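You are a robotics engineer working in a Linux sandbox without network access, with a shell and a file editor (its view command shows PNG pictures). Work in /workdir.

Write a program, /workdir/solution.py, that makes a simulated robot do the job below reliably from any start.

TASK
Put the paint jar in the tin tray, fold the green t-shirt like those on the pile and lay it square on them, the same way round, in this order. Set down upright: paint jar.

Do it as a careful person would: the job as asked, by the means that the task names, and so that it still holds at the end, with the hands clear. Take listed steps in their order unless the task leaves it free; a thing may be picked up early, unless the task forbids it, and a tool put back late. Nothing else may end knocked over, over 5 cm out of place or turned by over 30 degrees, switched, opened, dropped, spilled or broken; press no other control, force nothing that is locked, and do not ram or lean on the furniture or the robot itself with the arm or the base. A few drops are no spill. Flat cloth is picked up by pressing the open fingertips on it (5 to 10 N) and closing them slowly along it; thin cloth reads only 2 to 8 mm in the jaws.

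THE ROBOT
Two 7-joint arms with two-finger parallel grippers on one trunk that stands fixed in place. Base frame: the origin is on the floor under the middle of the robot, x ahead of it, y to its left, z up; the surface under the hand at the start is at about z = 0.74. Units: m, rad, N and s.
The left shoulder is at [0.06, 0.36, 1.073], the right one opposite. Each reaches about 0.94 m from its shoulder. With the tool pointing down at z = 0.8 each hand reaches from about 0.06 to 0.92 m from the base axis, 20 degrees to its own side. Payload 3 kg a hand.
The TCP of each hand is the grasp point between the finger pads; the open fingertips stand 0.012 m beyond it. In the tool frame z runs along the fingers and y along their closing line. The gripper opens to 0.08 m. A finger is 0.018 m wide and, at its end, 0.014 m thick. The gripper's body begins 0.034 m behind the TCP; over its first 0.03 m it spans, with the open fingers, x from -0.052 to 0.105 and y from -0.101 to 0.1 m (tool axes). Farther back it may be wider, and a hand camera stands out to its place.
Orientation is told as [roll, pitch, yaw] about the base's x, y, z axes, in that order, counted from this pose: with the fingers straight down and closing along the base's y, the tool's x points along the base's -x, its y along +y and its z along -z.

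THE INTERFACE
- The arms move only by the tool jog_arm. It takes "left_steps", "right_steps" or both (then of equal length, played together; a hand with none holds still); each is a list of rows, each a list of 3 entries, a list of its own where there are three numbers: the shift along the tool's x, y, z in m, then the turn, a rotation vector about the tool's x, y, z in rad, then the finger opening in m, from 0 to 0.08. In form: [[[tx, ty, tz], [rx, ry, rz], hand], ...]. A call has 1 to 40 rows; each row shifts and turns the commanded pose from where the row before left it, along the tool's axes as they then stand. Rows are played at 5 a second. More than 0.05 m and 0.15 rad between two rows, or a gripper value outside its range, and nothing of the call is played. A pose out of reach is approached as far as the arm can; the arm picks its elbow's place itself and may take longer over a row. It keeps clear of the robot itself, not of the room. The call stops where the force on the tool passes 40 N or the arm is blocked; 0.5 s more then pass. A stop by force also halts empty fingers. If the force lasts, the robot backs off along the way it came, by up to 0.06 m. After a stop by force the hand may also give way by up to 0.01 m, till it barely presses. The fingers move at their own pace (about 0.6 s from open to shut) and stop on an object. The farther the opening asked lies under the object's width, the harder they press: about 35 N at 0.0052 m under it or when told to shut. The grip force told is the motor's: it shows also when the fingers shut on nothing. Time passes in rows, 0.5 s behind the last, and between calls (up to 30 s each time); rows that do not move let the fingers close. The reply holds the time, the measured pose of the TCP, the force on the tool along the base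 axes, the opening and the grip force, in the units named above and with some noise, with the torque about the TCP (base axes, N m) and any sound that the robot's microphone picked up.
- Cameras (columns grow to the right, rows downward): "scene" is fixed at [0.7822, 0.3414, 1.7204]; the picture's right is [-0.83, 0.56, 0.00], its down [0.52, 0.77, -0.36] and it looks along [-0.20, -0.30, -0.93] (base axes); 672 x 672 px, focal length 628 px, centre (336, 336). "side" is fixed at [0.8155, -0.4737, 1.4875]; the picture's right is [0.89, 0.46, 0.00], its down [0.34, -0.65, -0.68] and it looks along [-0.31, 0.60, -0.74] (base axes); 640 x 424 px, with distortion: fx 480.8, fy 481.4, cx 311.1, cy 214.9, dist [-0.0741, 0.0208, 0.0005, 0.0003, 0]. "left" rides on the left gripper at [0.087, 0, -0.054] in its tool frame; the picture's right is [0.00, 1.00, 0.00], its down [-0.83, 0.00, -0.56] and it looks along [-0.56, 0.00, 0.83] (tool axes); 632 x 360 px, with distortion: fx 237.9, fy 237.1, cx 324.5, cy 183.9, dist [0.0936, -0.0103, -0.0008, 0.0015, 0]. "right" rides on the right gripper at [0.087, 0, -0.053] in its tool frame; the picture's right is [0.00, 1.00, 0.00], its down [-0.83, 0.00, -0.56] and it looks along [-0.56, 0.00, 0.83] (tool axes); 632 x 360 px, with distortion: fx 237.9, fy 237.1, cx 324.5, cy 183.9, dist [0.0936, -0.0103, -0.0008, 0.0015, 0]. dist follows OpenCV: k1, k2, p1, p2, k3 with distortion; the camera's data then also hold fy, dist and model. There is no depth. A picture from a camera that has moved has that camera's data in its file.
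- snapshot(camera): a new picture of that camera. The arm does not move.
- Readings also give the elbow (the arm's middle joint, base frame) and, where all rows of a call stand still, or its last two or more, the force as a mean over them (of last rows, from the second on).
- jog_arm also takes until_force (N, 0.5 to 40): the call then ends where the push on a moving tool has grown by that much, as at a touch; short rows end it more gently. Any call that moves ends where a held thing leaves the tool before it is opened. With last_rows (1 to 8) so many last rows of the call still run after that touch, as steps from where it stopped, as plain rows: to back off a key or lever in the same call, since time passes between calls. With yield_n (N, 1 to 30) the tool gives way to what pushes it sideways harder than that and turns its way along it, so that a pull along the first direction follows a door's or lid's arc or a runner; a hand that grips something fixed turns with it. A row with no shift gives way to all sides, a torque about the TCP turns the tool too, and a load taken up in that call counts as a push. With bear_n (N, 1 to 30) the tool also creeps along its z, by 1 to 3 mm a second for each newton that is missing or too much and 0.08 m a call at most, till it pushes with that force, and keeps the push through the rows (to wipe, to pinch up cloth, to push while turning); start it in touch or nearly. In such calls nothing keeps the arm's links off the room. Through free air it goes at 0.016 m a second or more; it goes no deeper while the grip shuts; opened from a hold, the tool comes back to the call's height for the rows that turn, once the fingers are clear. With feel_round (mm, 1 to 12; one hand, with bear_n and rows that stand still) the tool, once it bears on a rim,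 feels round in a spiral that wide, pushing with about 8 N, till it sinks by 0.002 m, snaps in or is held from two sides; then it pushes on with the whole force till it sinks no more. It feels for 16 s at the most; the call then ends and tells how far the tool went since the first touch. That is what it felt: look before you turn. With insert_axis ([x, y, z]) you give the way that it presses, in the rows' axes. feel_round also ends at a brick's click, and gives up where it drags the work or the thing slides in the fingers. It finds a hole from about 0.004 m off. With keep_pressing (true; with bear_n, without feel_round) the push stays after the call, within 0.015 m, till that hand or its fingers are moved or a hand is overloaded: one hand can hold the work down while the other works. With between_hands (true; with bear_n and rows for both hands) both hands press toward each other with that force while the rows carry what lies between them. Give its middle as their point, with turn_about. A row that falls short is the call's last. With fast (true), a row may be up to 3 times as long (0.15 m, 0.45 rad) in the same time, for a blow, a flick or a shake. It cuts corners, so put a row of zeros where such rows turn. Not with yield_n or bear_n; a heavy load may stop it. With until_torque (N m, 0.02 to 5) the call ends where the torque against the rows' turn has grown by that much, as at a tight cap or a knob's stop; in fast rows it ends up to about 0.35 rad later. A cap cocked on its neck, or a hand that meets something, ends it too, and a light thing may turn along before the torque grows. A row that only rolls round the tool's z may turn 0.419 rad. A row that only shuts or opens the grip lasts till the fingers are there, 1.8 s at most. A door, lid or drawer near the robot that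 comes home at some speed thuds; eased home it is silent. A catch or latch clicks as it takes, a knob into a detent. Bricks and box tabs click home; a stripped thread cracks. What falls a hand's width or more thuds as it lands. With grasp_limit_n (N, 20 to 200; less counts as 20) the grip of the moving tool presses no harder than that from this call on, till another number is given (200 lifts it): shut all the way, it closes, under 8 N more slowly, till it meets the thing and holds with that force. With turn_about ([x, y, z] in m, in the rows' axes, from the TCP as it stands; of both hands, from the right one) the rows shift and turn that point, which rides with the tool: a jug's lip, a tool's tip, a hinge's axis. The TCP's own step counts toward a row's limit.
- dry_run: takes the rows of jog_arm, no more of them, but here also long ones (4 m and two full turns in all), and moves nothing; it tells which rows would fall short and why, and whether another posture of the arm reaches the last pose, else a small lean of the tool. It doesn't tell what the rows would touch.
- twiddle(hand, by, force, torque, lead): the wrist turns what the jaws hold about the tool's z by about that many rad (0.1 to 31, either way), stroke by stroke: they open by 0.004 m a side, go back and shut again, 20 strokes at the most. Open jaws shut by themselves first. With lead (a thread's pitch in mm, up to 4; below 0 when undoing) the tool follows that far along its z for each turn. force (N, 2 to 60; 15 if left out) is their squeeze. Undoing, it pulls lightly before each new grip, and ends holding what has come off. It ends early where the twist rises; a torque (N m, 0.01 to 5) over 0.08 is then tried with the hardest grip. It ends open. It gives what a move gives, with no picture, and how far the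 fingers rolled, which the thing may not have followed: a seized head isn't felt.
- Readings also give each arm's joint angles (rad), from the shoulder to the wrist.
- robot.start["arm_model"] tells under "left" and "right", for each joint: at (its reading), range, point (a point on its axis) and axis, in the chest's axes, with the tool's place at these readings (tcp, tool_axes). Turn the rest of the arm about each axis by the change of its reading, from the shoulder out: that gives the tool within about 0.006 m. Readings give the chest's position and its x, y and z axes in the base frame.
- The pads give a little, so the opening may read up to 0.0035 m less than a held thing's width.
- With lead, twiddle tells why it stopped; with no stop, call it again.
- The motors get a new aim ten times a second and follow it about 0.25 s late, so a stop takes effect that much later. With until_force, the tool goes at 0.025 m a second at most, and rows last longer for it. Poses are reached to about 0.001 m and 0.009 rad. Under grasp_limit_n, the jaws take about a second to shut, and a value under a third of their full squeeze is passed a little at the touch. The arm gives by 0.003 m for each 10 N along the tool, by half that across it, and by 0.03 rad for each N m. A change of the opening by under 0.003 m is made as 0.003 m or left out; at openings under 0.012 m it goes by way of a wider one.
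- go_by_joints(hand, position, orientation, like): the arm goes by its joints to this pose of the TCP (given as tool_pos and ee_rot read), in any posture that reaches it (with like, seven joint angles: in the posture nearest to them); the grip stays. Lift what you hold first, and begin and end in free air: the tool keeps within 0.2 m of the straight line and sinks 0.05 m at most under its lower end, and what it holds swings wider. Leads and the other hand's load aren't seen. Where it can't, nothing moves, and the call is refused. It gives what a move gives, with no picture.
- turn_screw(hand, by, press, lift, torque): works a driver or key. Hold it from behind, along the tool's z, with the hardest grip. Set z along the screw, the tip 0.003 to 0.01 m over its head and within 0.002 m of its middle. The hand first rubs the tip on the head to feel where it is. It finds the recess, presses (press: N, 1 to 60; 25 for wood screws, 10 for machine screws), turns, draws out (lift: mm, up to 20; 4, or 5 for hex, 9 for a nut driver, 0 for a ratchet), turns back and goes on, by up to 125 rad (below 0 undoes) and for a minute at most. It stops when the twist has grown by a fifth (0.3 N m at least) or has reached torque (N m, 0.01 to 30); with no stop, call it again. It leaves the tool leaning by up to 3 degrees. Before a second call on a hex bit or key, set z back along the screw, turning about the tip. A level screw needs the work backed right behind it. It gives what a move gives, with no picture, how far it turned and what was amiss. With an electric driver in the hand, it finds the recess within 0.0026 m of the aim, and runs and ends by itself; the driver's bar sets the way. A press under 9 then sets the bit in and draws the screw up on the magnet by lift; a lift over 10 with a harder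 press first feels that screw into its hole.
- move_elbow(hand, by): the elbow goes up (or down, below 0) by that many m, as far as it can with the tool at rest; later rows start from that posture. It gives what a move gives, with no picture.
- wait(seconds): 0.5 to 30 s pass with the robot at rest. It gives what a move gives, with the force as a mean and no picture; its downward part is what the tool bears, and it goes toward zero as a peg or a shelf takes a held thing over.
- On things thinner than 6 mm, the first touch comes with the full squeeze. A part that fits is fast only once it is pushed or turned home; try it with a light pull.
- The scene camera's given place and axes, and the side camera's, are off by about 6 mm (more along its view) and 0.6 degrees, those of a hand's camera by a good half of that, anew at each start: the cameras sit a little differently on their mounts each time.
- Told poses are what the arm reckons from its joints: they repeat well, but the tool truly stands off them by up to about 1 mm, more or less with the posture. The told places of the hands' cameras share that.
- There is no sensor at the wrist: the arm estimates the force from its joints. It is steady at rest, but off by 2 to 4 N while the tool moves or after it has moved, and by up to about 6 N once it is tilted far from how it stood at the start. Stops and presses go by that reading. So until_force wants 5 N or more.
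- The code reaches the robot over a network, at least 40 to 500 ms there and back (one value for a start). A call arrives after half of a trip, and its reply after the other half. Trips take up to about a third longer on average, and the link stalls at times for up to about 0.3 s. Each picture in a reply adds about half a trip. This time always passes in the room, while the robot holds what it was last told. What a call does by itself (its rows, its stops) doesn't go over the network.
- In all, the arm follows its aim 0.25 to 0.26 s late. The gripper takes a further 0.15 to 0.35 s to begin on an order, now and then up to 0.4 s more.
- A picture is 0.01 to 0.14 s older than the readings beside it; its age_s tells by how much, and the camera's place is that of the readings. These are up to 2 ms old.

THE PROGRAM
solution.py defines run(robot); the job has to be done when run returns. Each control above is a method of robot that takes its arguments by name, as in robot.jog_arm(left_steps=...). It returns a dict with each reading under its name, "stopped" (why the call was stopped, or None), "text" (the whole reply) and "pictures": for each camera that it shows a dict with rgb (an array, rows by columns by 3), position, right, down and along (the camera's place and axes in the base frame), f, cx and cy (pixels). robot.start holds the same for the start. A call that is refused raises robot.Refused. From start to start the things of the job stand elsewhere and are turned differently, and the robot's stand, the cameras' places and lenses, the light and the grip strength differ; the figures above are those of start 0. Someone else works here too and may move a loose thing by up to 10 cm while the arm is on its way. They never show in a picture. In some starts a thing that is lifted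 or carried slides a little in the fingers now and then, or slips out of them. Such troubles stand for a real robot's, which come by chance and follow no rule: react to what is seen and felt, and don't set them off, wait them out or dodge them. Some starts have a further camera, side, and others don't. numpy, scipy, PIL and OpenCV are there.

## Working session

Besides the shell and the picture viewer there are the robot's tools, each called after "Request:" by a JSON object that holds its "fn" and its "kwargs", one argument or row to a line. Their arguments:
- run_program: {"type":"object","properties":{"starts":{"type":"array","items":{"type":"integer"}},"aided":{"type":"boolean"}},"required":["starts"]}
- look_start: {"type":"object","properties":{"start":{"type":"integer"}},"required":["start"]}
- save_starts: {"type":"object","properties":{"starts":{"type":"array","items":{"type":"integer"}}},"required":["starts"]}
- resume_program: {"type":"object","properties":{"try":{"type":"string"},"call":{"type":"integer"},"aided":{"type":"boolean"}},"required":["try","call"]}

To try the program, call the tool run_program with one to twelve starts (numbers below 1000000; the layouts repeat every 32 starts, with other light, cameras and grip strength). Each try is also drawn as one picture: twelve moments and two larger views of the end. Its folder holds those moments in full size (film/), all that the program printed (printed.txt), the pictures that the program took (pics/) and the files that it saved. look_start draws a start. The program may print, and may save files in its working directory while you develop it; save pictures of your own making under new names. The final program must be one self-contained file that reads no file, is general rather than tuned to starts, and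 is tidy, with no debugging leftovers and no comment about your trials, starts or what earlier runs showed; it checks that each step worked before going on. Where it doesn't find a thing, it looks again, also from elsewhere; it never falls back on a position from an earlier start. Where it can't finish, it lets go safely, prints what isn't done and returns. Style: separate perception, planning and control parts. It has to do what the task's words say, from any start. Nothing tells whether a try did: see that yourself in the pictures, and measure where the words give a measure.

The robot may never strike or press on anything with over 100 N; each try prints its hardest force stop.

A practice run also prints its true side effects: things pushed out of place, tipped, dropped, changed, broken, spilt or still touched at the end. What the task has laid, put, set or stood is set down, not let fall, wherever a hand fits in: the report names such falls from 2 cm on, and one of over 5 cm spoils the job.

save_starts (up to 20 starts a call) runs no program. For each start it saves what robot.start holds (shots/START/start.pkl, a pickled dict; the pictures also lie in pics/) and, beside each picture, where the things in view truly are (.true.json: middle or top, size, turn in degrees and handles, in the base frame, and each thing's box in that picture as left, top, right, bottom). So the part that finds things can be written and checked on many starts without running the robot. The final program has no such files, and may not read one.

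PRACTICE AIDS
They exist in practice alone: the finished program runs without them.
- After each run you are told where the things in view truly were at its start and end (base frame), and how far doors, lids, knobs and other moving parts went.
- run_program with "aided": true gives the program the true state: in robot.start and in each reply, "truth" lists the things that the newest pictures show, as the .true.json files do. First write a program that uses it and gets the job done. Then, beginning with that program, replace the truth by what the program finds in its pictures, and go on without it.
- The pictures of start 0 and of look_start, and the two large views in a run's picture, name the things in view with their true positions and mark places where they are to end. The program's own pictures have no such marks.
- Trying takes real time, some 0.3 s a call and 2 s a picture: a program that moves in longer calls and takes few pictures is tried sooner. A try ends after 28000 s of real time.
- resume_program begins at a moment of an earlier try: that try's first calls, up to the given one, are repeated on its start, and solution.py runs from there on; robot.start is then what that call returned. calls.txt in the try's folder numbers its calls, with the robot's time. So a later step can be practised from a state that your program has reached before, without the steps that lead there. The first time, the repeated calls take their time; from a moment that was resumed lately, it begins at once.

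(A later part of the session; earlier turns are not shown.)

Request:
{"fn": "run_program", "kwargs": {
  "starts": [384,385,386,387,388,389,390,391,392,393,395,411]
}}

```text
start 384: the program ran to its end; ended at 193 s after 91 calls; force stops 0; side effects: none; picture: runs/055_start384/film.png
truly, at the start (base frame, m): paint jar middle [0.762, 0.22, 0.764], turned -107.0 degrees; tin tray top [0.775, 0.363, 0.744], turned -75.0 degrees; green t-shirt middle [0.687, -0.167, 0.742], its own corners (two of the hem, then the upper outer ends) [[0.455, -0.332, 0.742], [0.456, 0.001, 0.742], [0.803, 0.085, 0.743], [0.801, -0.42, 0.743]], the middle of its top edge [0.89, -0.168, 0.742], 100% lying open; folded green t-shirt middle [0.506, 0.278, 0.771], turned -92.0 degrees; folded green t-shirt middle [0.504, 0.267, 0.75], turned -94.0 degrees
truly, at the end (base frame, m): paint jar middle [0.776, 0.367, 0.768], turned -107.0 degrees; tin tray top [0.775, 0.363, 0.744], turned -75.0 degrees; green t-shirt middle [0.495, 0.273, 0.794], its own corners (two of the hem, then the upper outer ends) [[0.603, 0.325, 0.783], [0.594, 0.21, 0.789], [0.525, 0.319, 0.795], [0.498, 0.237, 0.783]], the middle of its top edge [0.605, 0.277, 0.785], 27% lying open; folded green t-shirt middle [0.506, 0.278, 0.771], turned -92.0 degrees; folded green t-shirt middle [0.504, 0.267, 0.75], turned -94.0 degrees

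start 385: the program ran to its end; ended at 185 s after 92 calls; force stops 0; side effects: none; picture: runs/055_start385/film.png
truly, at the start (base frame, m): paint jar middle [0.612, 0.181, 0.764], turned -23.0 degrees; tin tray top [0.837, 0.258, 0.744], turned -104.0 degrees; green t-shirt middle [0.628, -0.182, 0.742], its own corners (two of the hem, then the upper outer ends) [[0.427, -0.384, 0.742], [0.372, -0.056, 0.742], [0.7, 0.086, 0.743], [0.782, -0.412, 0.743]], the middle of its top edge [0.828, -0.149, 0.742], 100% lying open; folded green t-shirt middle [0.538, 0.379, 0.771], turned -89.0 degrees; folded green t-shirt middle [0.537, 0.37, 0.75], turned -92.0 degrees; tin tray middle [0.837, 0.258, 0.75], turned -104.0 degrees
truly, at the end (base frame, m): paint jar middle [0.839, 0.259, 0.768], turned -24.0 degrees; tin tray top [0.837, 0.258, 0.744], turned -104.0 degrees; green t-shirt middle [0.533, 0.376, 0.793], its own corners (two of the hem, then the upper outer ends) [[0.644, 0.442, 0.783], [0.626, 0.295, 0.787], [0.555, 0.413, 0.797], [0.545, 0.357, 0.783]], the middle of its top edge [0.641, 0.373, 0.785], 28% lying open; folded green t-shirt middle [0.538, 0.379, 0.771], turned -89.0 degrees; folded green t-shirt middle [0.537, 0.37, 0.75], turned -92.0 degrees

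start 386: the program ran to its end; ended at 150 s after 87 calls; force stops 0; side effects: none; picture: runs/055_start386/film.png
truly, at the start (base frame, m): paint jar middle [0.718, 0.163, 0.764], turned 61.0 degrees; tin tray top [0.758, 0.363, 0.744], turned -104.0 degrees; green t-shirt middle [0.644, -0.183, 0.742], its own corners (two of the hem, then the upper outer ends) [[0.411, -0.347, 0.742], [0.414, -0.014, 0.742], [0.762, 0.068, 0.743], [0.756, -0.437, 0.743]], the middle of its top edge [0.847, -0.185, 0.742], 100% lying open; folded green t-shirt middle [0.522, 0.376, 0.771], turned -82.0 degrees; folded green t-shirt middle [0.524, 0.373, 0.75], turned -84.0 degrees; tin tray middle [0.758, 0.363, 0.75], turned -104.0 degrees
truly, at the end (base frame, m): paint jar middle [0.758, 0.355, 0.768], turned 61.0 degrees; tin tray top [0.758, 0.363, 0.744], turned -104.0 degrees; green t-shirt middle [0.514, 0.377, 0.794], its own corners (two of the hem, then the upper outer ends) [[0.61, 0.416, 0.783], [0.621, 0.318, 0.787], [0.532, 0.372, 0.788], [0.54, 0.385, 0.783]], the middle of its top edge [0.623, 0.397, 0.786], 28% lying open; folded green t-shirt middle [0.522, 0.376, 0.771], turned -82.0 degrees; folded green t-shirt middle [0.524, 0.373, 0.75], turned -84.0 degrees

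start 387: the program ran to its end; ended at 176 s after 95 calls; force stops 0; side effects: none; picture: runs/055_start387/film.png
truly, at the start (base frame, m): paint jar middle [0.785, 0.201, 0.764], turned 78.0 degrees; tin tray top [0.752, 0.381, 0.744], turned -112.0 degrees; green t-shirt middle [0.645, -0.192, 0.742], its own corners (two of the hem, then the upper outer ends) [[0.434, -0.384, 0.742], [0.396, -0.054, 0.742], [0.73, 0.072, 0.743], [0.788, -0.43, 0.743]], the middle of its top edge [0.847, -0.169, 0.742], 100% lying open; folded green t-shirt middle [0.517, 0.344, 0.771], turned -99.0 degrees; folded green t-shirt middle [0.514, 0.331, 0.75], turned -102.0 degrees; tin tray middle [0.752, 0.381, 0.75], turned -112.0 degrees
truly, at the end (base frame, m): paint jar middle [0.753, 0.381, 0.768], turned 79.0 degrees; tin tray top [0.752, 0.381, 0.744], turned -112.0 degrees; green t-shirt middle [0.505, 0.352, 0.794], its own corners (two of the hem, then the upper outer ends) [[0.614, 0.392, 0.783], [0.585, 0.253, 0.788], [0.534, 0.325, 0.786], [0.472, 0.342, 0.783]], the middle of its top edge [0.61, 0.343, 0.79], 28% lying open; folded green t-shirt middle [0.517, 0.344, 0.771], turned -99.0 degrees; folded green t-shirt middle [0.514, 0.331, 0.75], turned -102.0 degrees

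start 388: the program ran to its end; ended at 157 s after 94 calls; force stops 0; side effects: none; picture: runs/055_start388/film.png
truly, at the start (base frame, m): paint jar middle [0.697, 0.277, 0.764], turned -109.0 degrees; tin tray top [0.767, 0.484, 0.744], turned -104.0 degrees; green t-shirt middle [0.614, -0.09, 0.742], its own corners (two of the hem, then the upper outer ends) [[0.4, -0.278, 0.742], [0.367, 0.054, 0.742], [0.704, 0.173, 0.743], [0.753, -0.329, 0.743]], the middle of its top edge [0.816, -0.07, 0.742], 100% lying open; folded green t-shirt middle [0.498, 0.408, 0.771], turned -90.0 degrees; folded green t-shirt middle [0.496, 0.399, 0.75], turned -93.0 degrees; tin tray middle [0.767, 0.484, 0.75], turned -104.0 degrees
truly, at the end (base frame, m): paint jar middle [0.766, 0.479, 0.768], turned -109.0 degrees; tin tray top [0.767, 0.484, 0.744], turned -104.0 degrees; green t-shirt middle [0.49, 0.402, 0.794], its own corners (two of the hem, then the upper outer ends) [[0.604, 0.468, 0.783], [0.578, 0.329, 0.789], [0.518, 0.45, 0.795], [0.524, 0.346, 0.782]], the middle of its top edge [0.596, 0.414, 0.788], 26% lying open; folded green t-shirt middle [0.498, 0.408, 0.771], turned -90.0 degrees; folded green t-shirt middle [0.496, 0.399, 0.75], turned -93.0 degrees; tin tray middle [0.767, 0.484, 0.75], turned -104.0 degrees

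start 389: the program ran to its end; ended at 166 s after 92 calls; force stops 0; side effects: none; picture: runs/055_start389/film.png
truly, at the start (base frame, m): paint jar middle [0.752, 0.16, 0.764], turned 116.0 degrees; tin tray top [0.812, 0.373, 0.744], turned -120.0 degrees; green t-shirt middle [0.717, -0.141, 0.742], its own corners (two of the hem, then the upper outer ends) [[0.47, -0.283, 0.742], [0.504, 0.049, 0.742], [0.857, 0.098, 0.743], [0.805, -0.404, 0.743]], the middle of its top edge [0.919, -0.162, 0.742], 100% lying open; folded green t-shirt middle [0.568, 0.3, 0.771], turned -79.0 degrees; folded green t-shirt middle [0.57, 0.298, 0.75], turned -81.0 degrees; tin tray middle [0.812, 0.373, 0.75], turned -120.0 degrees
truly, at the end (base frame, m): paint jar middle [0.809, 0.374, 0.768], turned 117.0 degrees; tin tray top [0.812, 0.373, 0.744], turned -120.0 degrees; green t-shirt middle [0.561, 0.296, 0.793], its own corners (two of the hem, then the upper outer ends) [[0.649, 0.35, 0.783], [0.681, 0.243, 0.785], [0.564, 0.345, 0.795], [0.588, 0.272, 0.783]], the middle of its top edge [0.672, 0.307, 0.789], 28% lying open; folded green t-shirt middle [0.568, 0.3, 0.771], turned -79.0 degrees; folded green t-shirt middle [0.57, 0.298, 0.75], turned -81.0 degrees

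start 390: the program ran to its end; ended at 173 s after 109 calls; force stops 0; side effects: none; picture: runs/055_start390/film.png
truly, at the start (base frame, m): paint jar middle [0.791, 0.128, 0.764], turned 72.0 degrees; tin tray top [0.811, 0.346, 0.744], turned -66.0 degrees; green t-shirt middle [0.639, -0.169, 0.742], its own corners (two of the hem, then the upper outer ends) [[0.447, -0.38, 0.742], [0.378, -0.054, 0.742], [0.699, 0.102, 0.743], [0.803, -0.392, 0.743]], the middle of its top edge [0.837, -0.127, 0.742], 100% lying open; folded green t-shirt middle [0.528, 0.242, 0.771], turned -99.0 degrees; folded green t-shirt middle [0.524, 0.229, 0.75], turned -102.0 degrees; tin tray middle [0.811, 0.346, 0.75], turned -66.0 degrees
truly, at the end (base frame, m): paint jar middle [0.806, 0.348, 0.768], turned 72.0 degrees; tin tray top [0.811, 0.346, 0.744], turned -66.0 degrees; green t-shirt middle [0.516, 0.242, 0.795], its own corners (two of the hem, then the upper outer ends) [[0.623, 0.274, 0.783], [0.597, 0.145, 0.789], [0.543, 0.279, 0.806], [0.508, 0.253, 0.783]], the middle of its top edge [0.622, 0.235, 0.783], 27% lying open; folded green t-shirt middle [0.528, 0.242, 0.771], turned -99.0 degrees; folded green t-shirt middle [0.524, 0.229, 0.75], turned -102.0 degrees
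Taking the jar again: stopped in row 5 (left hand): the held thing left the tool; the commanded pose is now the measured one

start 391: the program ran to its end; ended at 166 s after 97 calls; force stops 0; side effects: none; picture: runs/055_start391/film.png
truly, at the start (base frame, m): paint jar middle [0.613, 0.112, 0.764], turned 14.0 degrees; tin tray top [0.773, 0.364, 0.744], turned -80.0 degrees; green t-shirt middle [0.693, -0.156, 0.742], its own corners (two of the hem, then the upper outer ends) [[0.466, -0.328, 0.742], [0.458, 0.005, 0.742], [0.802, 0.099, 0.743], [0.814, -0.405, 0.743]], the middle of its top edge [0.896, -0.151, 0.742], 100% lying open; folded green t-shirt middle [0.51, 0.316, 0.771], turned -83.0 degrees; folded green t-shirt middle [0.512, 0.312, 0.75], turned -86.0 degrees; tin tray middle [0.773, 0.364, 0.75], turned -80.0 degrees
truly, at the end (base frame, m): paint jar middle [0.773, 0.364, 0.768], turned 14.0 degrees; tin tray top [0.773, 0.364, 0.744], turned -80.0 degrees; green t-shirt middle [0.498, 0.314, 0.795], its own corners (two of the hem, then the upper outer ends) [[0.592, 0.362, 0.783], [0.602, 0.263, 0.787], [0.523, 0.327, 0.793], [0.472, 0.296, 0.783]], the middle of its top edge [0.605, 0.337, 0.786], 27% lying open; folded green t-shirt middle [0.51, 0.316, 0.771], turned -83.0 degrees; folded green t-shirt middle [0.512, 0.312, 0.75], turned -86.0 degrees

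start 392: the program ran to its end; ended at 158 s after 94 calls; force stops 0; side effects: none; picture: runs/055_start392/film.png
truly, at the start (base frame, m): paint jar middle [0.715, 0.158, 0.764], turned -130.0 degrees; tin tray top [0.783, 0.348, 0.744], turned -92.0 degrees; green t-shirt middle [0.632, -0.173, 0.742], its own corners (two of the hem, then the upper outer ends) [[0.435, -0.379, 0.742], [0.374, -0.052, 0.742], [0.698, 0.096, 0.743], [0.791, -0.4, 0.743]], the middle of its top edge [0.831, -0.136, 0.742], 100% lying open; folded green t-shirt middle [0.523, 0.34, 0.771], turned -72.0 degrees; folded green t-shirt middle [0.526, 0.335, 0.75], turned -75.0 degrees; tin tray middle [0.783, 0.348, 0.75], turned -92.0 degrees
truly, at the end (base frame, m): paint jar middle [0.783, 0.346, 0.768], turned -131.0 degrees; tin tray top [0.783, 0.348, 0.744], turned -92.0 degrees; green t-shirt middle [0.515, 0.336, 0.793], its own corners (two of the hem, then the upper outer ends) [[0.604, 0.432, 0.783], [0.606, 0.295, 0.79], [0.519, 0.385, 0.794], [0.545, 0.299, 0.783]], the middle of its top edge [0.618, 0.375, 0.788], 28% lying open; folded green t-shirt middle [0.523, 0.339, 0.771], turned -72.0 degrees; folded green t-shirt middle [0.526, 0.335, 0.75], turned -75.0 degrees

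start 393: the program ran to its end; ended at 151 s after 86 calls; force stops 0; side effects: none; picture: runs/055_start393/film.png
truly, at the start (base frame, m): paint jar middle [0.743, 0.203, 0.764], turned -86.0 degrees; tin tray top [0.742, 0.406, 0.744], turned -95.0 degrees; green t-shirt middle [0.558, -0.112, 0.742], its own corners (two of the hem, then the upper outer ends) [[0.35, -0.308, 0.742], [0.307, 0.022, 0.742], [0.639, 0.153, 0.743], [0.705, -0.347, 0.743]], the middle of its top edge [0.759, -0.086, 0.742], 100% lying open; folded green t-shirt middle [0.484, 0.356, 0.771], turned -79.0 degrees; folded green t-shirt middle [0.487, 0.354, 0.75], turned -82.0 degrees; tin tray middle [0.742, 0.406, 0.75], turned -95.0 degrees
truly, at the end (base frame, m): paint jar middle [0.74, 0.41, 0.768], turned -86.0 degrees; tin tray top [0.742, 0.406, 0.744], turned -95.0 degrees; green t-shirt middle [0.477, 0.355, 0.793], its own corners (two of the hem, then the upper outer ends) [[0.566, 0.418, 0.783], [0.588, 0.307, 0.788], [0.496, 0.347, 0.791], [0.507, 0.318, 0.783]], the middle of its top edge [0.585, 0.378, 0.788], 27% lying open; folded green t-shirt middle [0.484, 0.356, 0.771], turned -79.0 degrees; folded green t-shirt middle [0.487, 0.354, 0.75], turned -82.0 degrees

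start 395: the program ran to its end; ended at 183 s after 98 calls; force stops 0; side effects: none; picture: runs/055_start395/film.png
truly, at the start (base frame, m): paint jar middle [0.64, 0.182, 0.764], turned 101.0 degrees; tin tray top [0.83, 0.35, 0.744], turned -85.0 degrees; green t-shirt middle [0.701, -0.177, 0.742], its own corners (two of the hem, then the upper outer ends) [[0.46, -0.329, 0.742], [0.48, 0.003, 0.742], [0.83, 0.069, 0.743], [0.801, -0.435, 0.743]], the middle of its top edge [0.904, -0.188, 0.742], 100% lying open; folded green t-shirt middle [0.567, 0.358, 0.771], turned -99.0 degrees; folded green t-shirt middle [0.564, 0.345, 0.75], turned -102.0 degrees; tin tray middle [0.83, 0.35, 0.75], turned -85.0 degrees
truly, at the end (base frame, m): paint jar middle [0.832, 0.356, 0.768], turned 102.0 degrees; tin tray top [0.83, 0.35, 0.744], turned -85.0 degrees; green t-shirt middle [0.556, 0.355, 0.794], its own corners (two of the hem, then the upper outer ends) [[0.659, 0.376, 0.783], [0.645, 0.3, 0.787], [0.593, 0.328, 0.797], [0.581, 0.292, 0.783]], the middle of its top edge [0.665, 0.35, 0.786], 26% lying open; folded green t-shirt middle [0.567, 0.358, 0.771], turned -99.0 degrees; folded green t-shirt middle [0.564, 0.345, 0.75], turned -102.0 degrees

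start 411: the program ran to its end; ended at 253 s after 112 calls; force stops 0; side effects: none; picture: runs/055_start411/film.png
truly, at the start (base frame, m): paint jar middle [0.711, 0.314, 0.764], turned 139.0 degrees; tin tray top [0.839, 0.388, 0.744], turned -116.0 degrees; green t-shirt middle [0.669, -0.074, 0.742], its own corners (two of the hem, then the upper outer ends) [[0.436, -0.239, 0.742], [0.439, 0.094, 0.742], [0.786, 0.178, 0.743], [0.782, -0.327, 0.743]], the middle of its top edge [0.872, -0.075, 0.742], 100% lying open; folded green t-shirt middle [0.576, 0.492, 0.771], turned -81.0 degrees; folded green t-shirt middle [0.578, 0.49, 0.75], turned -84.0 degrees
truly, at the end (base frame, m): paint jar middle [0.834, 0.386, 0.768], turned 139.0 degrees; tin tray top [0.839, 0.388, 0.744], turned -116.0 degrees; green t-shirt middle [0.579, 0.491, 0.793], its own corners (two of the hem, then the upper outer ends) [[0.667, 0.541, 0.783], [0.684, 0.451, 0.787], [0.611, 0.473, 0.79], [0.598, 0.441, 0.783]], the middle of its top edge [0.687, 0.516, 0.789], 27% lying open; folded green t-shirt middle [0.59, 0.49, 0.771], turned -81.0 degrees
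```

```bash
cd /workdir; cp -r src src_055; python3 fv.py last; grep -H . runs/055_*/printed.txt
```

```text
   384 print off u  -1 v  -2 yaw   3 | beyond pile: near  -1 far   4 right  10 left   3
   385 print off u   1 v  -1 yaw   1 | beyond pile: near  -1 far  10 right  17 left   8
   386 print off u   4 v   3 yaw   3 | beyond pile: near  -1 far   9 right   2 left   9
   387 print off u  -2 v   2 yaw  -2 | beyond pile: near  -0 far  -1 right  11 left  11
   388 print off u  -1 v  -3 yaw   0 | beyond pile: near  -1 far   7 right   7 left   3
   389 print off u  -1 v  -5 yaw   2 | beyond pile: near  -2 far  17 right   6 left   5
   390 print off u  -5 v   4 yaw   9 | beyond pile: near  -1 far   5 right  11 left  -1
   391 print off u   7 v  -2 yaw  -4 | beyond pile: near  -1 far   5 right  17 left   3
   392 print off u   0 v   1 yaw   3 | beyond pile: near  -1 far   9 right   5 left   7
   393 print off u   3 v   6 yaw   5 | beyond pile: near  -0 far  11 right   2 left  10
   395 print off u   0 v   1 yaw   4 | beyond pile: near  -2 far  10 right  -0 left   4
   411 print off u  18 v   0 yaw   0 | beyond pile: near -14 far  19 right   5 left   1
runs/055_start390/printed.txt:Taking the jar again: stopped in row 5 (left hand): the held thing left the tool; the commanded pose is now the measured one
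```

View /workdir/tmp/a.png

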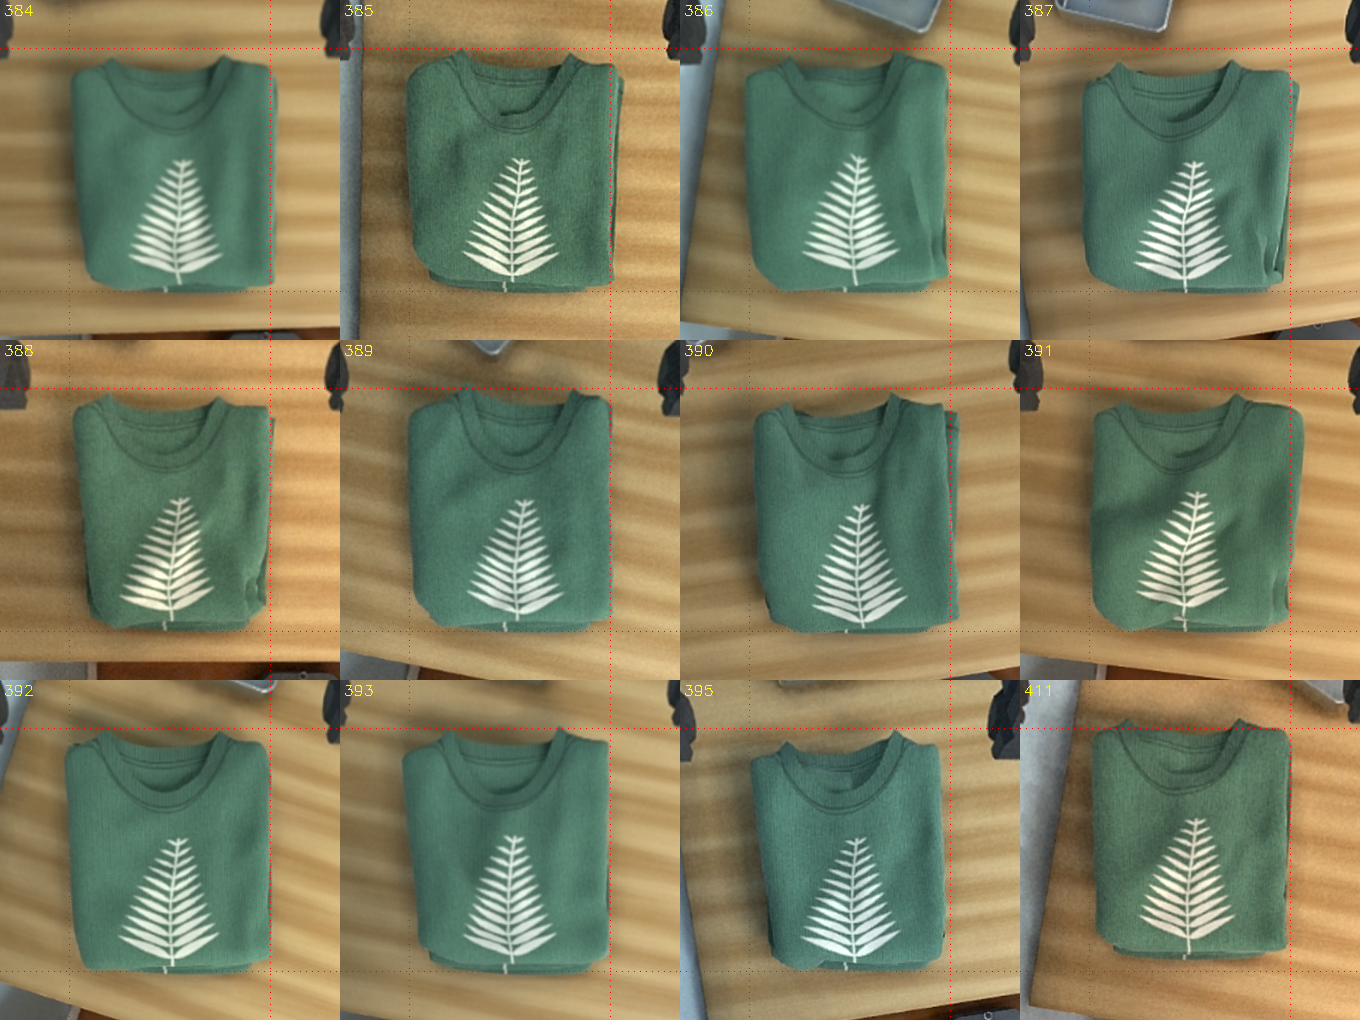

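View /workdir/runs/055_start390/film.png

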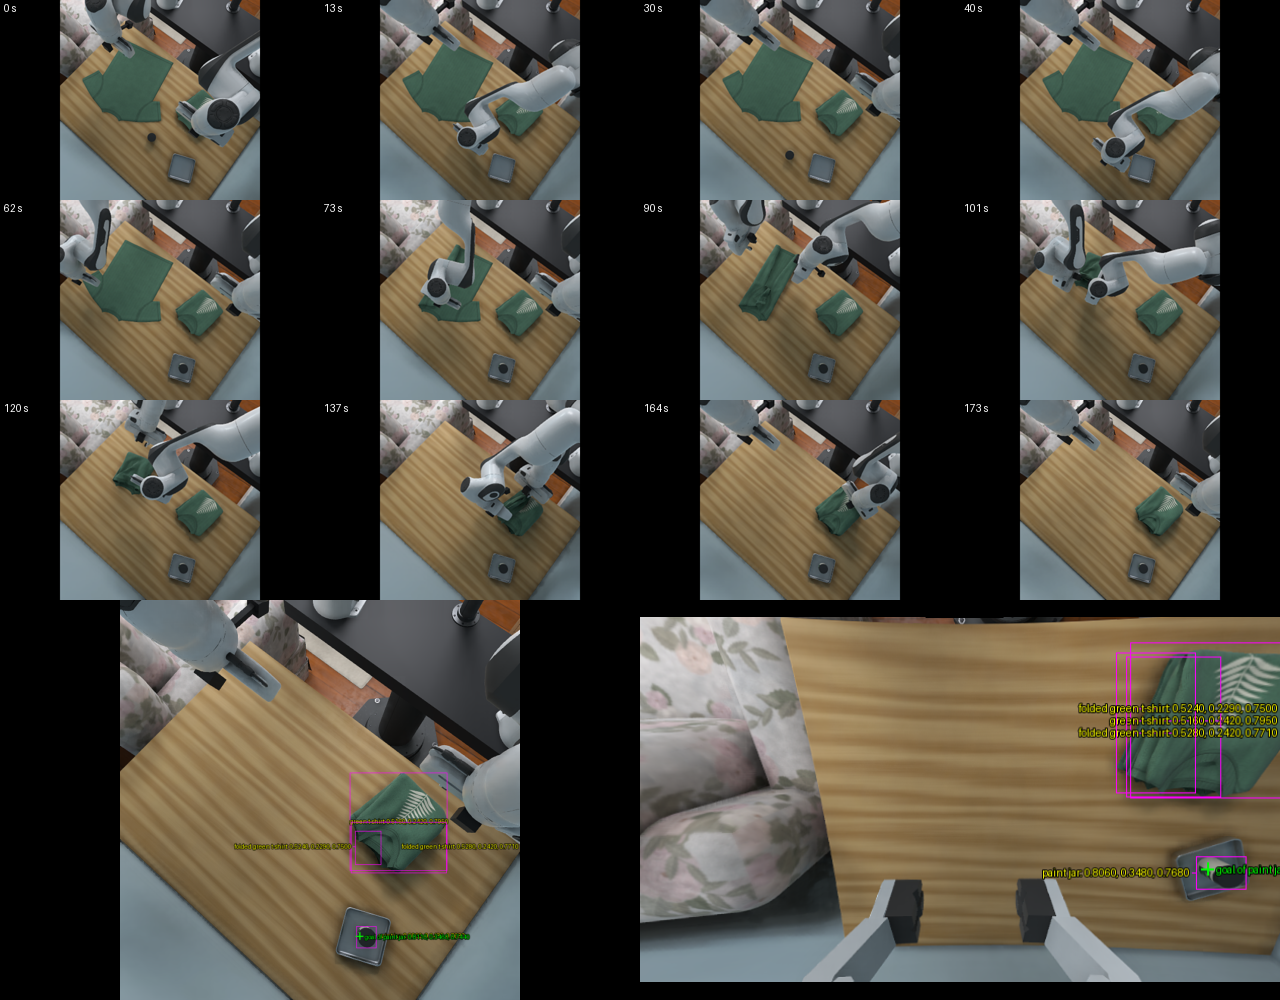

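```bash
cd /workdir; cat fv.py; ls runs/055_start390 runs/055_start390/film; sed -n 1,36p runs/055_start390/calls.txt | tr '\n' ';'
```

```text
# fv.py run [starts]: final top view of the pile from a plain run's pictures, and outline measures
import sys, cv2, json, glob, numpy as np
from PIL import Image
exec(open('src/a_head.py').read()+open('src/b_see.py').read())
run=sys.argv[1] if sys.argv[1]!='last' else sorted(glob.glob('runs/*'))[-1][5:8]
dirs=sorted(glob.glob('runs/%s_*'%run),key=lambda d:int(d.split('start')[-1]))
if len(sys.argv)>2: dirs=[d for d in dirs if d.split('start')[-1] in sys.argv[2].split(',')]
def load(j):
    p={k:(np.array(v) if isinstance(v,list) else v) for k,v in json.load(open(j)).items()}
    p['rgb']=np.array(Image.open(j[:-4]+'png').convert('RGB')); return p
k=min(4,len(dirs)); N=340 if k>2 else 600; ims=[]; r=0.16
for d in dirs:
    name=d.split('start')[-1]
    try:
        js=sorted(glob.glob(d+'/pics/*_left.json')); lastright=sorted(glob.glob(d+'/pics/*_right.json'))[-1].split('/')[-1][:3]
        rights=[j.split('/')[-1][:3] for j in sorted(glob.glob(d+'/pics/*_right.json'))]
        over=[j for j in js if abs(json.load(open(j))['position'][2]-1.132)<0.012 and j.split('/')[-1][:3]>rights[2]]
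        before,after=load(over[2]),load(over[-1])
        P=find_pile(View(before,0.08)); m=find_print(View(before,0.08),P,PILE_Z)
        f=find_print(View(after,0.08),P,0.804)
        off=1000*np.subtract(P.local(f.at(0.02,0)),P.local(m.at(0.02,0)))
        def ext(p,z):
            t=TopView(View(p,0.08),P,z,((-r,r),(-r,r))); lab,_=ndimage.label(cloth_of(t)); M=lab==np.bincount(lab[lab>0]).argmax()
            i,j=np.nonzero(M); return 1000*np.array([t.u[i].min(),t.u[i].max(),t.v[j].min(),t.v[j].max()])
        e0,e1=ext(before,0.772),ext(after,0.79)
        print("%6s print off u %3.0f v %3.0f yaw %3.0f | beyond pile: near %3.0f far %3.0f right %3.0f left %3.0f"%(name,*off,np.degrees(f.yaw-m.yaw),*((e1-e0)*(-1,1,-1,1))))
        U,V=np.meshgrid(np.linspace(r,-r,N),np.linspace(r,-r,N),indexing='ij')
        im=np.ascontiguousarray(cv2.remap(after['rgb'],*project(after,P.at(U,V,0.797)),cv2.INTER_CUBIC)[...,::-1])
        im=np.clip(im*(130/max(30,np.median(im[...,1])))**0.8,0,255).astype(np.uint8)
        for v in (-0.0945,0.0945): im[::6,int((r-v)/(2*r)*N)]=(0,0,255)
        for u in (-0.1145,0.1145): im[int((r-u)/(2*r)*N),::6]=(0,0,255)
    except Exception as e:
        print(name,'no view',repr(e)); im=np.zeros((N,N,3),np.uint8)
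    cv2.putText(im,name,(3,15),0,0.5,(0,255,255),1); ims.append(im)
while len(ims)%k: ims.append(0*ims[0])
cv2.imwrite('tmp/a.png',np.vstack([np.hstack(ims[i:i+k]) for i in range(0,len(ims),k)]))
runs/055_start390:
calls.txt
film
film.png
pics
printed.txt
solution.py

runs/055_start390/film:
00_0s.png
01_13s.png
02_30s.png
03_40s.png
04_62s.png
05_73s.png
06_90s.png
07_101s.png
08_120s.png
09_137s.png
10_164s.png
11_173s.png
1 2.3 s jog_arm;2 2.4 s snapshot;3 2.7 s snapshot;4 3.0 s snapshot;5 6.3 s jog_arm;6 6.3 s snapshot;7 7.7 s jog_arm;8 7.8 s snapshot;9 8.8 s jog_arm;10 10.7 s jog_arm;11 13.1 s jog_arm;12 14.4 s jog_arm;13 15.8 s jog_arm;14 18.5 s jog_arm;15 20.9 s jog_arm;16 21.0 s snapshot;17 21.2 s snapshot;18 24.0 s jog_arm;19 24.0 s snapshot;20 25.2 s jog_arm;21 25.3 s snapshot;22 27.3 s jog_arm;23 29.8 s jog_arm;24 29.9 s snapshot;25 30.1 s snapshot;26 32.9 s jog_arm;27 33.0 s snapshot;28 34.0 s jog_arm;29 34.1 s snapshot;30 35.1 s jog_arm;31 37.1 s jog_arm;32 39.1 s jog_arm;33 40.3 s jog_arm;34 42.4 s jog_arm;35 42.5 s snapshot;36 45.0 s jog_arm;
```

Request:
{"fn": "run_program", "kwargs": {
  "starts": [394,396,397,398,399,400,401,402,403,404]
}}

```text
start 394: the program ran to its end; ended at 161 s after 96 calls; force stops 0; side effects: none; picture: runs/056_start394/film.png
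truly, at the start (base frame, m): paint jar middle [0.675, 0.203, 0.764], turned -158.0 degrees; tin tray top [0.774, 0.399, 0.744], turned -118.0 degrees; green t-shirt middle [0.597, -0.113, 0.742], its own corners (two of the hem, then the upper outer ends) [[0.418, -0.335, 0.742], [0.329, -0.014, 0.742], [0.641, 0.16, 0.743], [0.775, -0.326, 0.743]], the middle of its top edge [0.792, -0.06, 0.742], 100% lying open; folded green t-shirt middle [0.481, 0.356, 0.771], turned -107.0 degrees; folded green t-shirt middle [0.477, 0.349, 0.75], turned -110.0 degrees; tin tray middle [0.774, 0.399, 0.75], turned -118.0 degrees
truly, at the end (base frame, m): paint jar middle [0.77, 0.402, 0.768], turned -157.0 degrees; tin tray top [0.774, 0.399, 0.744], turned -118.0 degrees; green t-shirt middle [0.468, 0.356, 0.794], its own corners (two of the hem, then the upper outer ends) [[0.574, 0.372, 0.783], [0.534, 0.261, 0.788], [0.485, 0.35, 0.791], [0.471, 0.303, 0.783]], the middle of its top edge [0.577, 0.336, 0.787], 28% lying open; folded green t-shirt middle [0.481, 0.356, 0.771], turned -107.0 degrees; folded green t-shirt middle [0.477, 0.349, 0.75], turned -110.0 degrees

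start 396: the program ran to its end; ended at 162 s after 93 calls; force stops 0; side effects: none; picture: runs/056_start396/film.png
truly, at the start (base frame, m): paint jar middle [0.801, 0.166, 0.764], turned 95.0 degrees; tin tray top [0.859, 0.311, 0.744], turned -101.0 degrees; green t-shirt middle [0.641, -0.193, 0.742], its own corners (two of the hem, then the upper outer ends) [[0.419, -0.371, 0.742], [0.401, -0.039, 0.742], [0.742, 0.065, 0.744], [0.769, -0.439, 0.743]], the middle of its top edge [0.844, -0.182, 0.742], 100% lying open; folded green t-shirt middle [0.572, 0.329, 0.771], turned -89.0 degrees; folded green t-shirt middle [0.571, 0.321, 0.75], turned -91.0 degrees; tin tray middle [0.859, 0.311, 0.75], turned -101.0 degrees
truly, at the end (base frame, m): paint jar middle [0.863, 0.306, 0.768], turned 95.0 degrees; tin tray top [0.859, 0.311, 0.744], turned -101.0 degrees; green t-shirt middle [0.56, 0.32, 0.793], its own corners (two of the hem, then the upper outer ends) [[0.659, 0.394, 0.783], [0.627, 0.23, 0.786], [0.588, 0.37, 0.792], [0.57, 0.288, 0.783]], the middle of its top edge [0.671, 0.325, 0.785], 29% lying open; folded green t-shirt middle [0.572, 0.329, 0.771], turned -89.0 degrees; folded green t-shirt middle [0.571, 0.321, 0.75], turned -91.0 degrees

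start 397: the program ran to its end; ended at 174 s after 94 calls; force stops 0; side effects: none; picture: runs/056_start397/film.png
truly, at the start (base frame, m): paint jar middle [0.626, 0.203, 0.764], turned -127.0 degrees; tin tray top [0.683, 0.376, 0.744], turned -113.0 degrees; green t-shirt middle [0.494, -0.108, 0.742], its own corners (two of the hem, then the upper outer ends) [[0.27, -0.284, 0.742], [0.256, 0.049, 0.742], [0.598, 0.149, 0.743], [0.619, -0.355, 0.743]], the middle of its top edge [0.697, -0.099, 0.742], 100% lying open; folded green t-shirt middle [0.427, 0.287, 0.771], turned -96.0 degrees; folded green t-shirt middle [0.424, 0.273, 0.75], turned -99.0 degrees; tin tray middle [0.683, 0.376, 0.75], turned -113.0 degrees
truly, at the end (base frame, m): paint jar middle [0.686, 0.379, 0.768], turned -127.0 degrees; tin tray top [0.683, 0.376, 0.744], turned -113.0 degrees; green t-shirt middle [0.418, 0.283, 0.795], its own corners (two of the hem, then the upper outer ends) [[0.513, 0.285, 0.783], [0.522, 0.219, 0.787], [0.444, 0.239, 0.792], [0.427, 0.297, 0.783]], the middle of its top edge [0.521, 0.272, 0.794], 26% lying open; folded green t-shirt middle [0.427, 0.287, 0.771], turned -96.0 degrees; folded green t-shirt middle [0.424, 0.273, 0.75], turned -99.0 degrees

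start 398: the program ran to its end; ended at 168 s after 92 calls; force stops 0; side effects: none; picture: runs/056_start398/film.png
truly, at the start (base frame, m): paint jar middle [0.68, 0.15, 0.764], turned -93.0 degrees; tin tray top [0.707, 0.37, 0.744], turned -91.0 degrees; green t-shirt middle [0.554, -0.136, 0.742], its own corners (two of the hem, then the upper outer ends) [[0.327, -0.308, 0.742], [0.318, 0.024, 0.742], [0.662, 0.119, 0.743], [0.675, -0.385, 0.743]], the middle of its top edge [0.757, -0.131, 0.742], 100% lying open; folded green t-shirt middle [0.483, 0.363, 0.771], turned -93.0 degrees; folded green t-shirt middle [0.481, 0.351, 0.75], turned -96.0 degrees; tin tray middle [0.707, 0.37, 0.75], turned -91.0 degrees
truly, at the end (base frame, m): paint jar middle [0.705, 0.376, 0.768], turned -93.0 degrees; tin tray top [0.707, 0.37, 0.744], turned -91.0 degrees; green t-shirt middle [0.473, 0.361, 0.792], its own corners (two of the hem, then the upper outer ends) [[0.587, 0.437, 0.781], [0.567, 0.276, 0.788], [0.5, 0.379, 0.79], [0.478, 0.331, 0.783]], the middle of its top edge [0.581, 0.36, 0.79], 30% lying open; folded green t-shirt middle [0.483, 0.363, 0.771], turned -93.0 degrees; folded green t-shirt middle [0.481, 0.351, 0.75], turned -96.0 degrees

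start 399: the program ran to its end; ended at 169 s after 91 calls; force stops 0; side effects: none; picture: runs/056_start399/film.png
truly, at the start (base frame, m): paint jar middle [0.776, 0.197, 0.764], turned 40.0 degrees; tin tray top [0.821, 0.336, 0.744], turned -90.0 degrees; green t-shirt middle [0.646, -0.152, 0.742], its own corners (two of the hem, then the upper outer ends) [[0.394, -0.286, 0.742], [0.439, 0.044, 0.742], [0.793, 0.083, 0.743], [0.726, -0.417, 0.743]], the middle of its top edge [0.847, -0.179, 0.742], 100% lying open; folded green t-shirt middle [0.511, 0.311, 0.771], turned -91.0 degrees; folded green t-shirt middle [0.509, 0.301, 0.75], turned -93.0 degrees; tin tray middle [0.821, 0.336, 0.75], turned -90.0 degrees
truly, at the end (base frame, m): paint jar middle [0.822, 0.333, 0.768], turned 41.0 degrees; tin tray top [0.821, 0.336, 0.744], turned -90.0 degrees; green t-shirt middle [0.498, 0.309, 0.793], its own corners (two of the hem, then the upper outer ends) [[0.599, 0.364, 0.783], [0.578, 0.244, 0.786], [0.54, 0.269, 0.796], [0.507, 0.26, 0.783]], the middle of its top edge [0.609, 0.323, 0.785], 27% lying open; folded green t-shirt middle [0.511, 0.311, 0.771], turned -91.0 degrees; folded green t-shirt middle [0.509, 0.301, 0.75], turned -93.0 degrees

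start 400: the program ran to its end; ended at 162 s after 93 calls; force stops 0; side effects: none; picture: runs/056_start400/film.png
truly, at the start (base frame, m): paint jar middle [0.647, 0.151, 0.764], turned 70.0 degrees; tin tray top [0.722, 0.322, 0.744], turned -54.0 degrees; green t-shirt middle [0.64, -0.186, 0.742], its own corners (two of the hem, then the upper outer ends) [[0.406, -0.349, 0.742], [0.412, -0.016, 0.742], [0.759, 0.064, 0.743], [0.75, -0.441, 0.743]], the middle of its top edge [0.843, -0.19, 0.742], 100% lying open; folded green t-shirt middle [0.472, 0.367, 0.771], turned -88.0 degrees; folded green t-shirt middle [0.472, 0.359, 0.75], turned -90.0 degrees; tin tray middle [0.722, 0.322, 0.75], turned -54.0 degrees
truly, at the end (base frame, m): paint jar middle [0.718, 0.322, 0.768], turned 70.0 degrees; tin tray top [0.722, 0.322, 0.744], turned -54.0 degrees; green t-shirt middle [0.461, 0.365, 0.794], its own corners (two of the hem, then the upper outer ends) [[0.562, 0.435, 0.783], [0.563, 0.292, 0.785], [0.491, 0.409, 0.794], [0.471, 0.338, 0.783]], the middle of its top edge [0.569, 0.365, 0.785], 27% lying open; folded green t-shirt middle [0.472, 0.367, 0.771], turned -88.0 degrees; folded green t-shirt middle [0.472, 0.359, 0.75], turned -90.0 degrees

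start 401: the program ran to its end; ended at 153 s after 89 calls; force stops 0; side effects: none; picture: runs/056_start401/film.png
truly, at the start (base frame, m): paint jar middle [0.619, 0.182, 0.764], turned 31.0 degrees; tin tray top [0.653, 0.335, 0.744], turned -89.0 degrees; green t-shirt middle [0.51, -0.17, 0.742], its own corners (two of the hem, then the upper outer ends) [[0.3, -0.363, 0.742], [0.26, -0.033, 0.742], [0.594, 0.094, 0.743], [0.654, -0.407, 0.743]], the middle of its top edge [0.711, -0.146, 0.742], 100% lying open; folded green t-shirt middle [0.418, 0.344, 0.771], turned -77.0 degrees; folded green t-shirt middle [0.42, 0.342, 0.75], turned -79.0 degrees; tin tray middle [0.653, 0.335, 0.75], turned -89.0 degrees
truly, at the end (base frame, m): paint jar middle [0.654, 0.338, 0.768], turned 31.0 degrees; tin tray top [0.653, 0.335, 0.744], turned -89.0 degrees; green t-shirt middle [0.411, 0.346, 0.794], its own corners (two of the hem, then the upper outer ends) [[0.495, 0.41, 0.783], [0.524, 0.308, 0.786], [0.46, 0.323, 0.797], [0.443, 0.307, 0.782]], the middle of its top edge [0.517, 0.376, 0.783], 27% lying open; folded green t-shirt middle [0.418, 0.344, 0.771], turned -77.0 degrees; folded green t-shirt middle [0.42, 0.342, 0.75], turned -79.0 degrees; tin tray middle [0.653, 0.335, 0.75], turned -89.0 degrees

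start 402: the program ran to its end; ended at 168 s after 97 calls; force stops 0; side effects: none; picture: runs/056_start402/film.png
truly, at the start (base frame, m): paint jar middle [0.766, 0.198, 0.764], turned 83.0 degrees; tin tray top [0.766, 0.307, 0.744], turned -100.0 degrees; green t-shirt middle [0.646, -0.152, 0.742], its own corners (two of the hem, then the upper outer ends) [[0.417, -0.323, 0.742], [0.412, 0.01, 0.742], [0.757, 0.102, 0.743], [0.765, -0.402, 0.743]], the middle of its top edge [0.849, -0.149, 0.742], 100% lying open; folded green t-shirt middle [0.539, 0.298, 0.771], turned -90.0 degrees; folded green t-shirt middle [0.538, 0.289, 0.75], turned -93.0 degrees; tin tray middle [0.766, 0.307, 0.75], turned -100.0 degrees
truly, at the end (base frame, m): paint jar middle [0.765, 0.303, 0.768], turned 83.0 degrees; tin tray top [0.766, 0.307, 0.744], turned -100.0 degrees; green t-shirt middle [0.525, 0.296, 0.794], its own corners (two of the hem, then the upper outer ends) [[0.619, 0.346, 0.783], [0.611, 0.218, 0.787], [0.556, 0.271, 0.787], [0.523, 0.333, 0.788]], the middle of its top edge [0.632, 0.314, 0.787], 27% lying open; folded green t-shirt middle [0.539, 0.298, 0.771], turned -90.0 degrees; folded green t-shirt middle [0.538, 0.289, 0.75], turned -93.0 degrees

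start 403: the program ran to its end; ended at 172 s after 88 calls; force stops 0; side effects: none; picture: runs/056_start403/film.png
truly, at the start (base frame, m): paint jar middle [0.795, 0.205, 0.764], turned -115.0 degrees; tin tray top [0.767, 0.369, 0.744], turned -86.0 degrees; green t-shirt middle [0.633, -0.155, 0.742], its own corners (two of the hem, then the upper outer ends) [[0.475, -0.393, 0.742], [0.357, -0.081, 0.742], [0.651, 0.122, 0.743], [0.829, -0.351, 0.743]], the middle of its top edge [0.822, -0.083, 0.742], 100% lying open; folded green t-shirt middle [0.486, 0.224, 0.771], turned -84.0 degrees; folded green t-shirt middle [0.488, 0.219, 0.75], turned -87.0 degrees; tin tray middle [0.767, 0.369, 0.75], turned -86.0 degrees
truly, at the end (base frame, m): paint jar middle [0.767, 0.373, 0.768], turned -115.0 degrees; tin tray top [0.767, 0.369, 0.744], turned -86.0 degrees; green t-shirt middle [0.475, 0.216, 0.793], its own corners (two of the hem, then the upper outer ends) [[0.575, 0.287, 0.783], [0.562, 0.152, 0.788], [0.511, 0.195, 0.79], [0.488, 0.163, 0.783]], the middle of its top edge [0.584, 0.242, 0.789], 27% lying open; folded green t-shirt middle [0.486, 0.224, 0.771], turned -84.0 degrees; folded green t-shirt middle [0.488, 0.219, 0.75], turned -87.0 degrees

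start 404: the program ran to its end; ended at 165 s after 87 calls; force stops 0; side effects: none; picture: runs/056_start404/film.png
truly, at the start (base frame, m): paint jar middle [0.787, 0.154, 0.764], turned 171.0 degrees; tin tray top [0.82, 0.343, 0.744], turned -57.0 degrees; green t-shirt middle [0.605, -0.183, 0.742], its own corners (two of the hem, then the upper outer ends) [[0.379, -0.357, 0.742], [0.368, -0.025, 0.742], [0.711, 0.073, 0.743], [0.729, -0.431, 0.743]], the middle of its top edge [0.808, -0.176, 0.742], 100% lying open; folded green t-shirt middle [0.516, 0.228, 0.771], turned -81.0 degrees; folded green t-shirt middle [0.518, 0.226, 0.75], turned -83.0 degrees
truly, at the end (base frame, m): paint jar middle [0.823, 0.341, 0.768], turned 171.0 degrees; tin tray top [0.82, 0.343, 0.744], turned -57.0 degrees; green t-shirt middle [0.511, 0.218, 0.793], its own corners (two of the hem, then the upper outer ends) [[0.614, 0.306, 0.783], [0.619, 0.145, 0.786], [0.53, 0.264, 0.794], [0.537, 0.183, 0.783]], the middle of its top edge [0.615, 0.234, 0.79], 27% lying open; folded green t-shirt middle [0.516, 0.228, 0.771], turned -81.0 degrees; folded green t-shirt middle [0.518, 0.226, 0.75], turned -83.0 degrees
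```

```bash
cd /workdir; python3 fv.py last; grep -H . runs/056_*/printed.txt
```

```text
   394 print off u   2 v   2 yaw   1 | beyond pile: near  -1 far   4 right   8 left   5
   396 print off u   1 v  -2 yaw   6 | beyond pile: near  -0 far   7 right  30 left   2
   397 print off u  -1 v  -1 yaw   6 | beyond pile: near  -0 far   7 right  12 left  -1
   398 print off u   1 v  -3 yaw   1 | beyond pile: near  -0 far   9 right  17 left  11
   399 print off u   3 v   3 yaw   4 | beyond pile: near  -1 far   4 right   5 left   6
   400 print off u  -4 v  -2 yaw   3 | beyond pile: near  -1 far   1 right   8 left   7
   401 print off u   5 v   5 yaw   3 | beyond pile: near  -1 far  12 right  -2 left  12
   402 print off u  -2 v   4 yaw   8 | beyond pile: near  -0 far   0 right  13 left   0
   403 print off u   1 v   1 yaw   2 | beyond pile: near  -1 far   7 right  15 left   1
   404 print off u  -6 v  -5 yaw   3 | beyond pile: near  -2 far  11 right  18 left  -3
```

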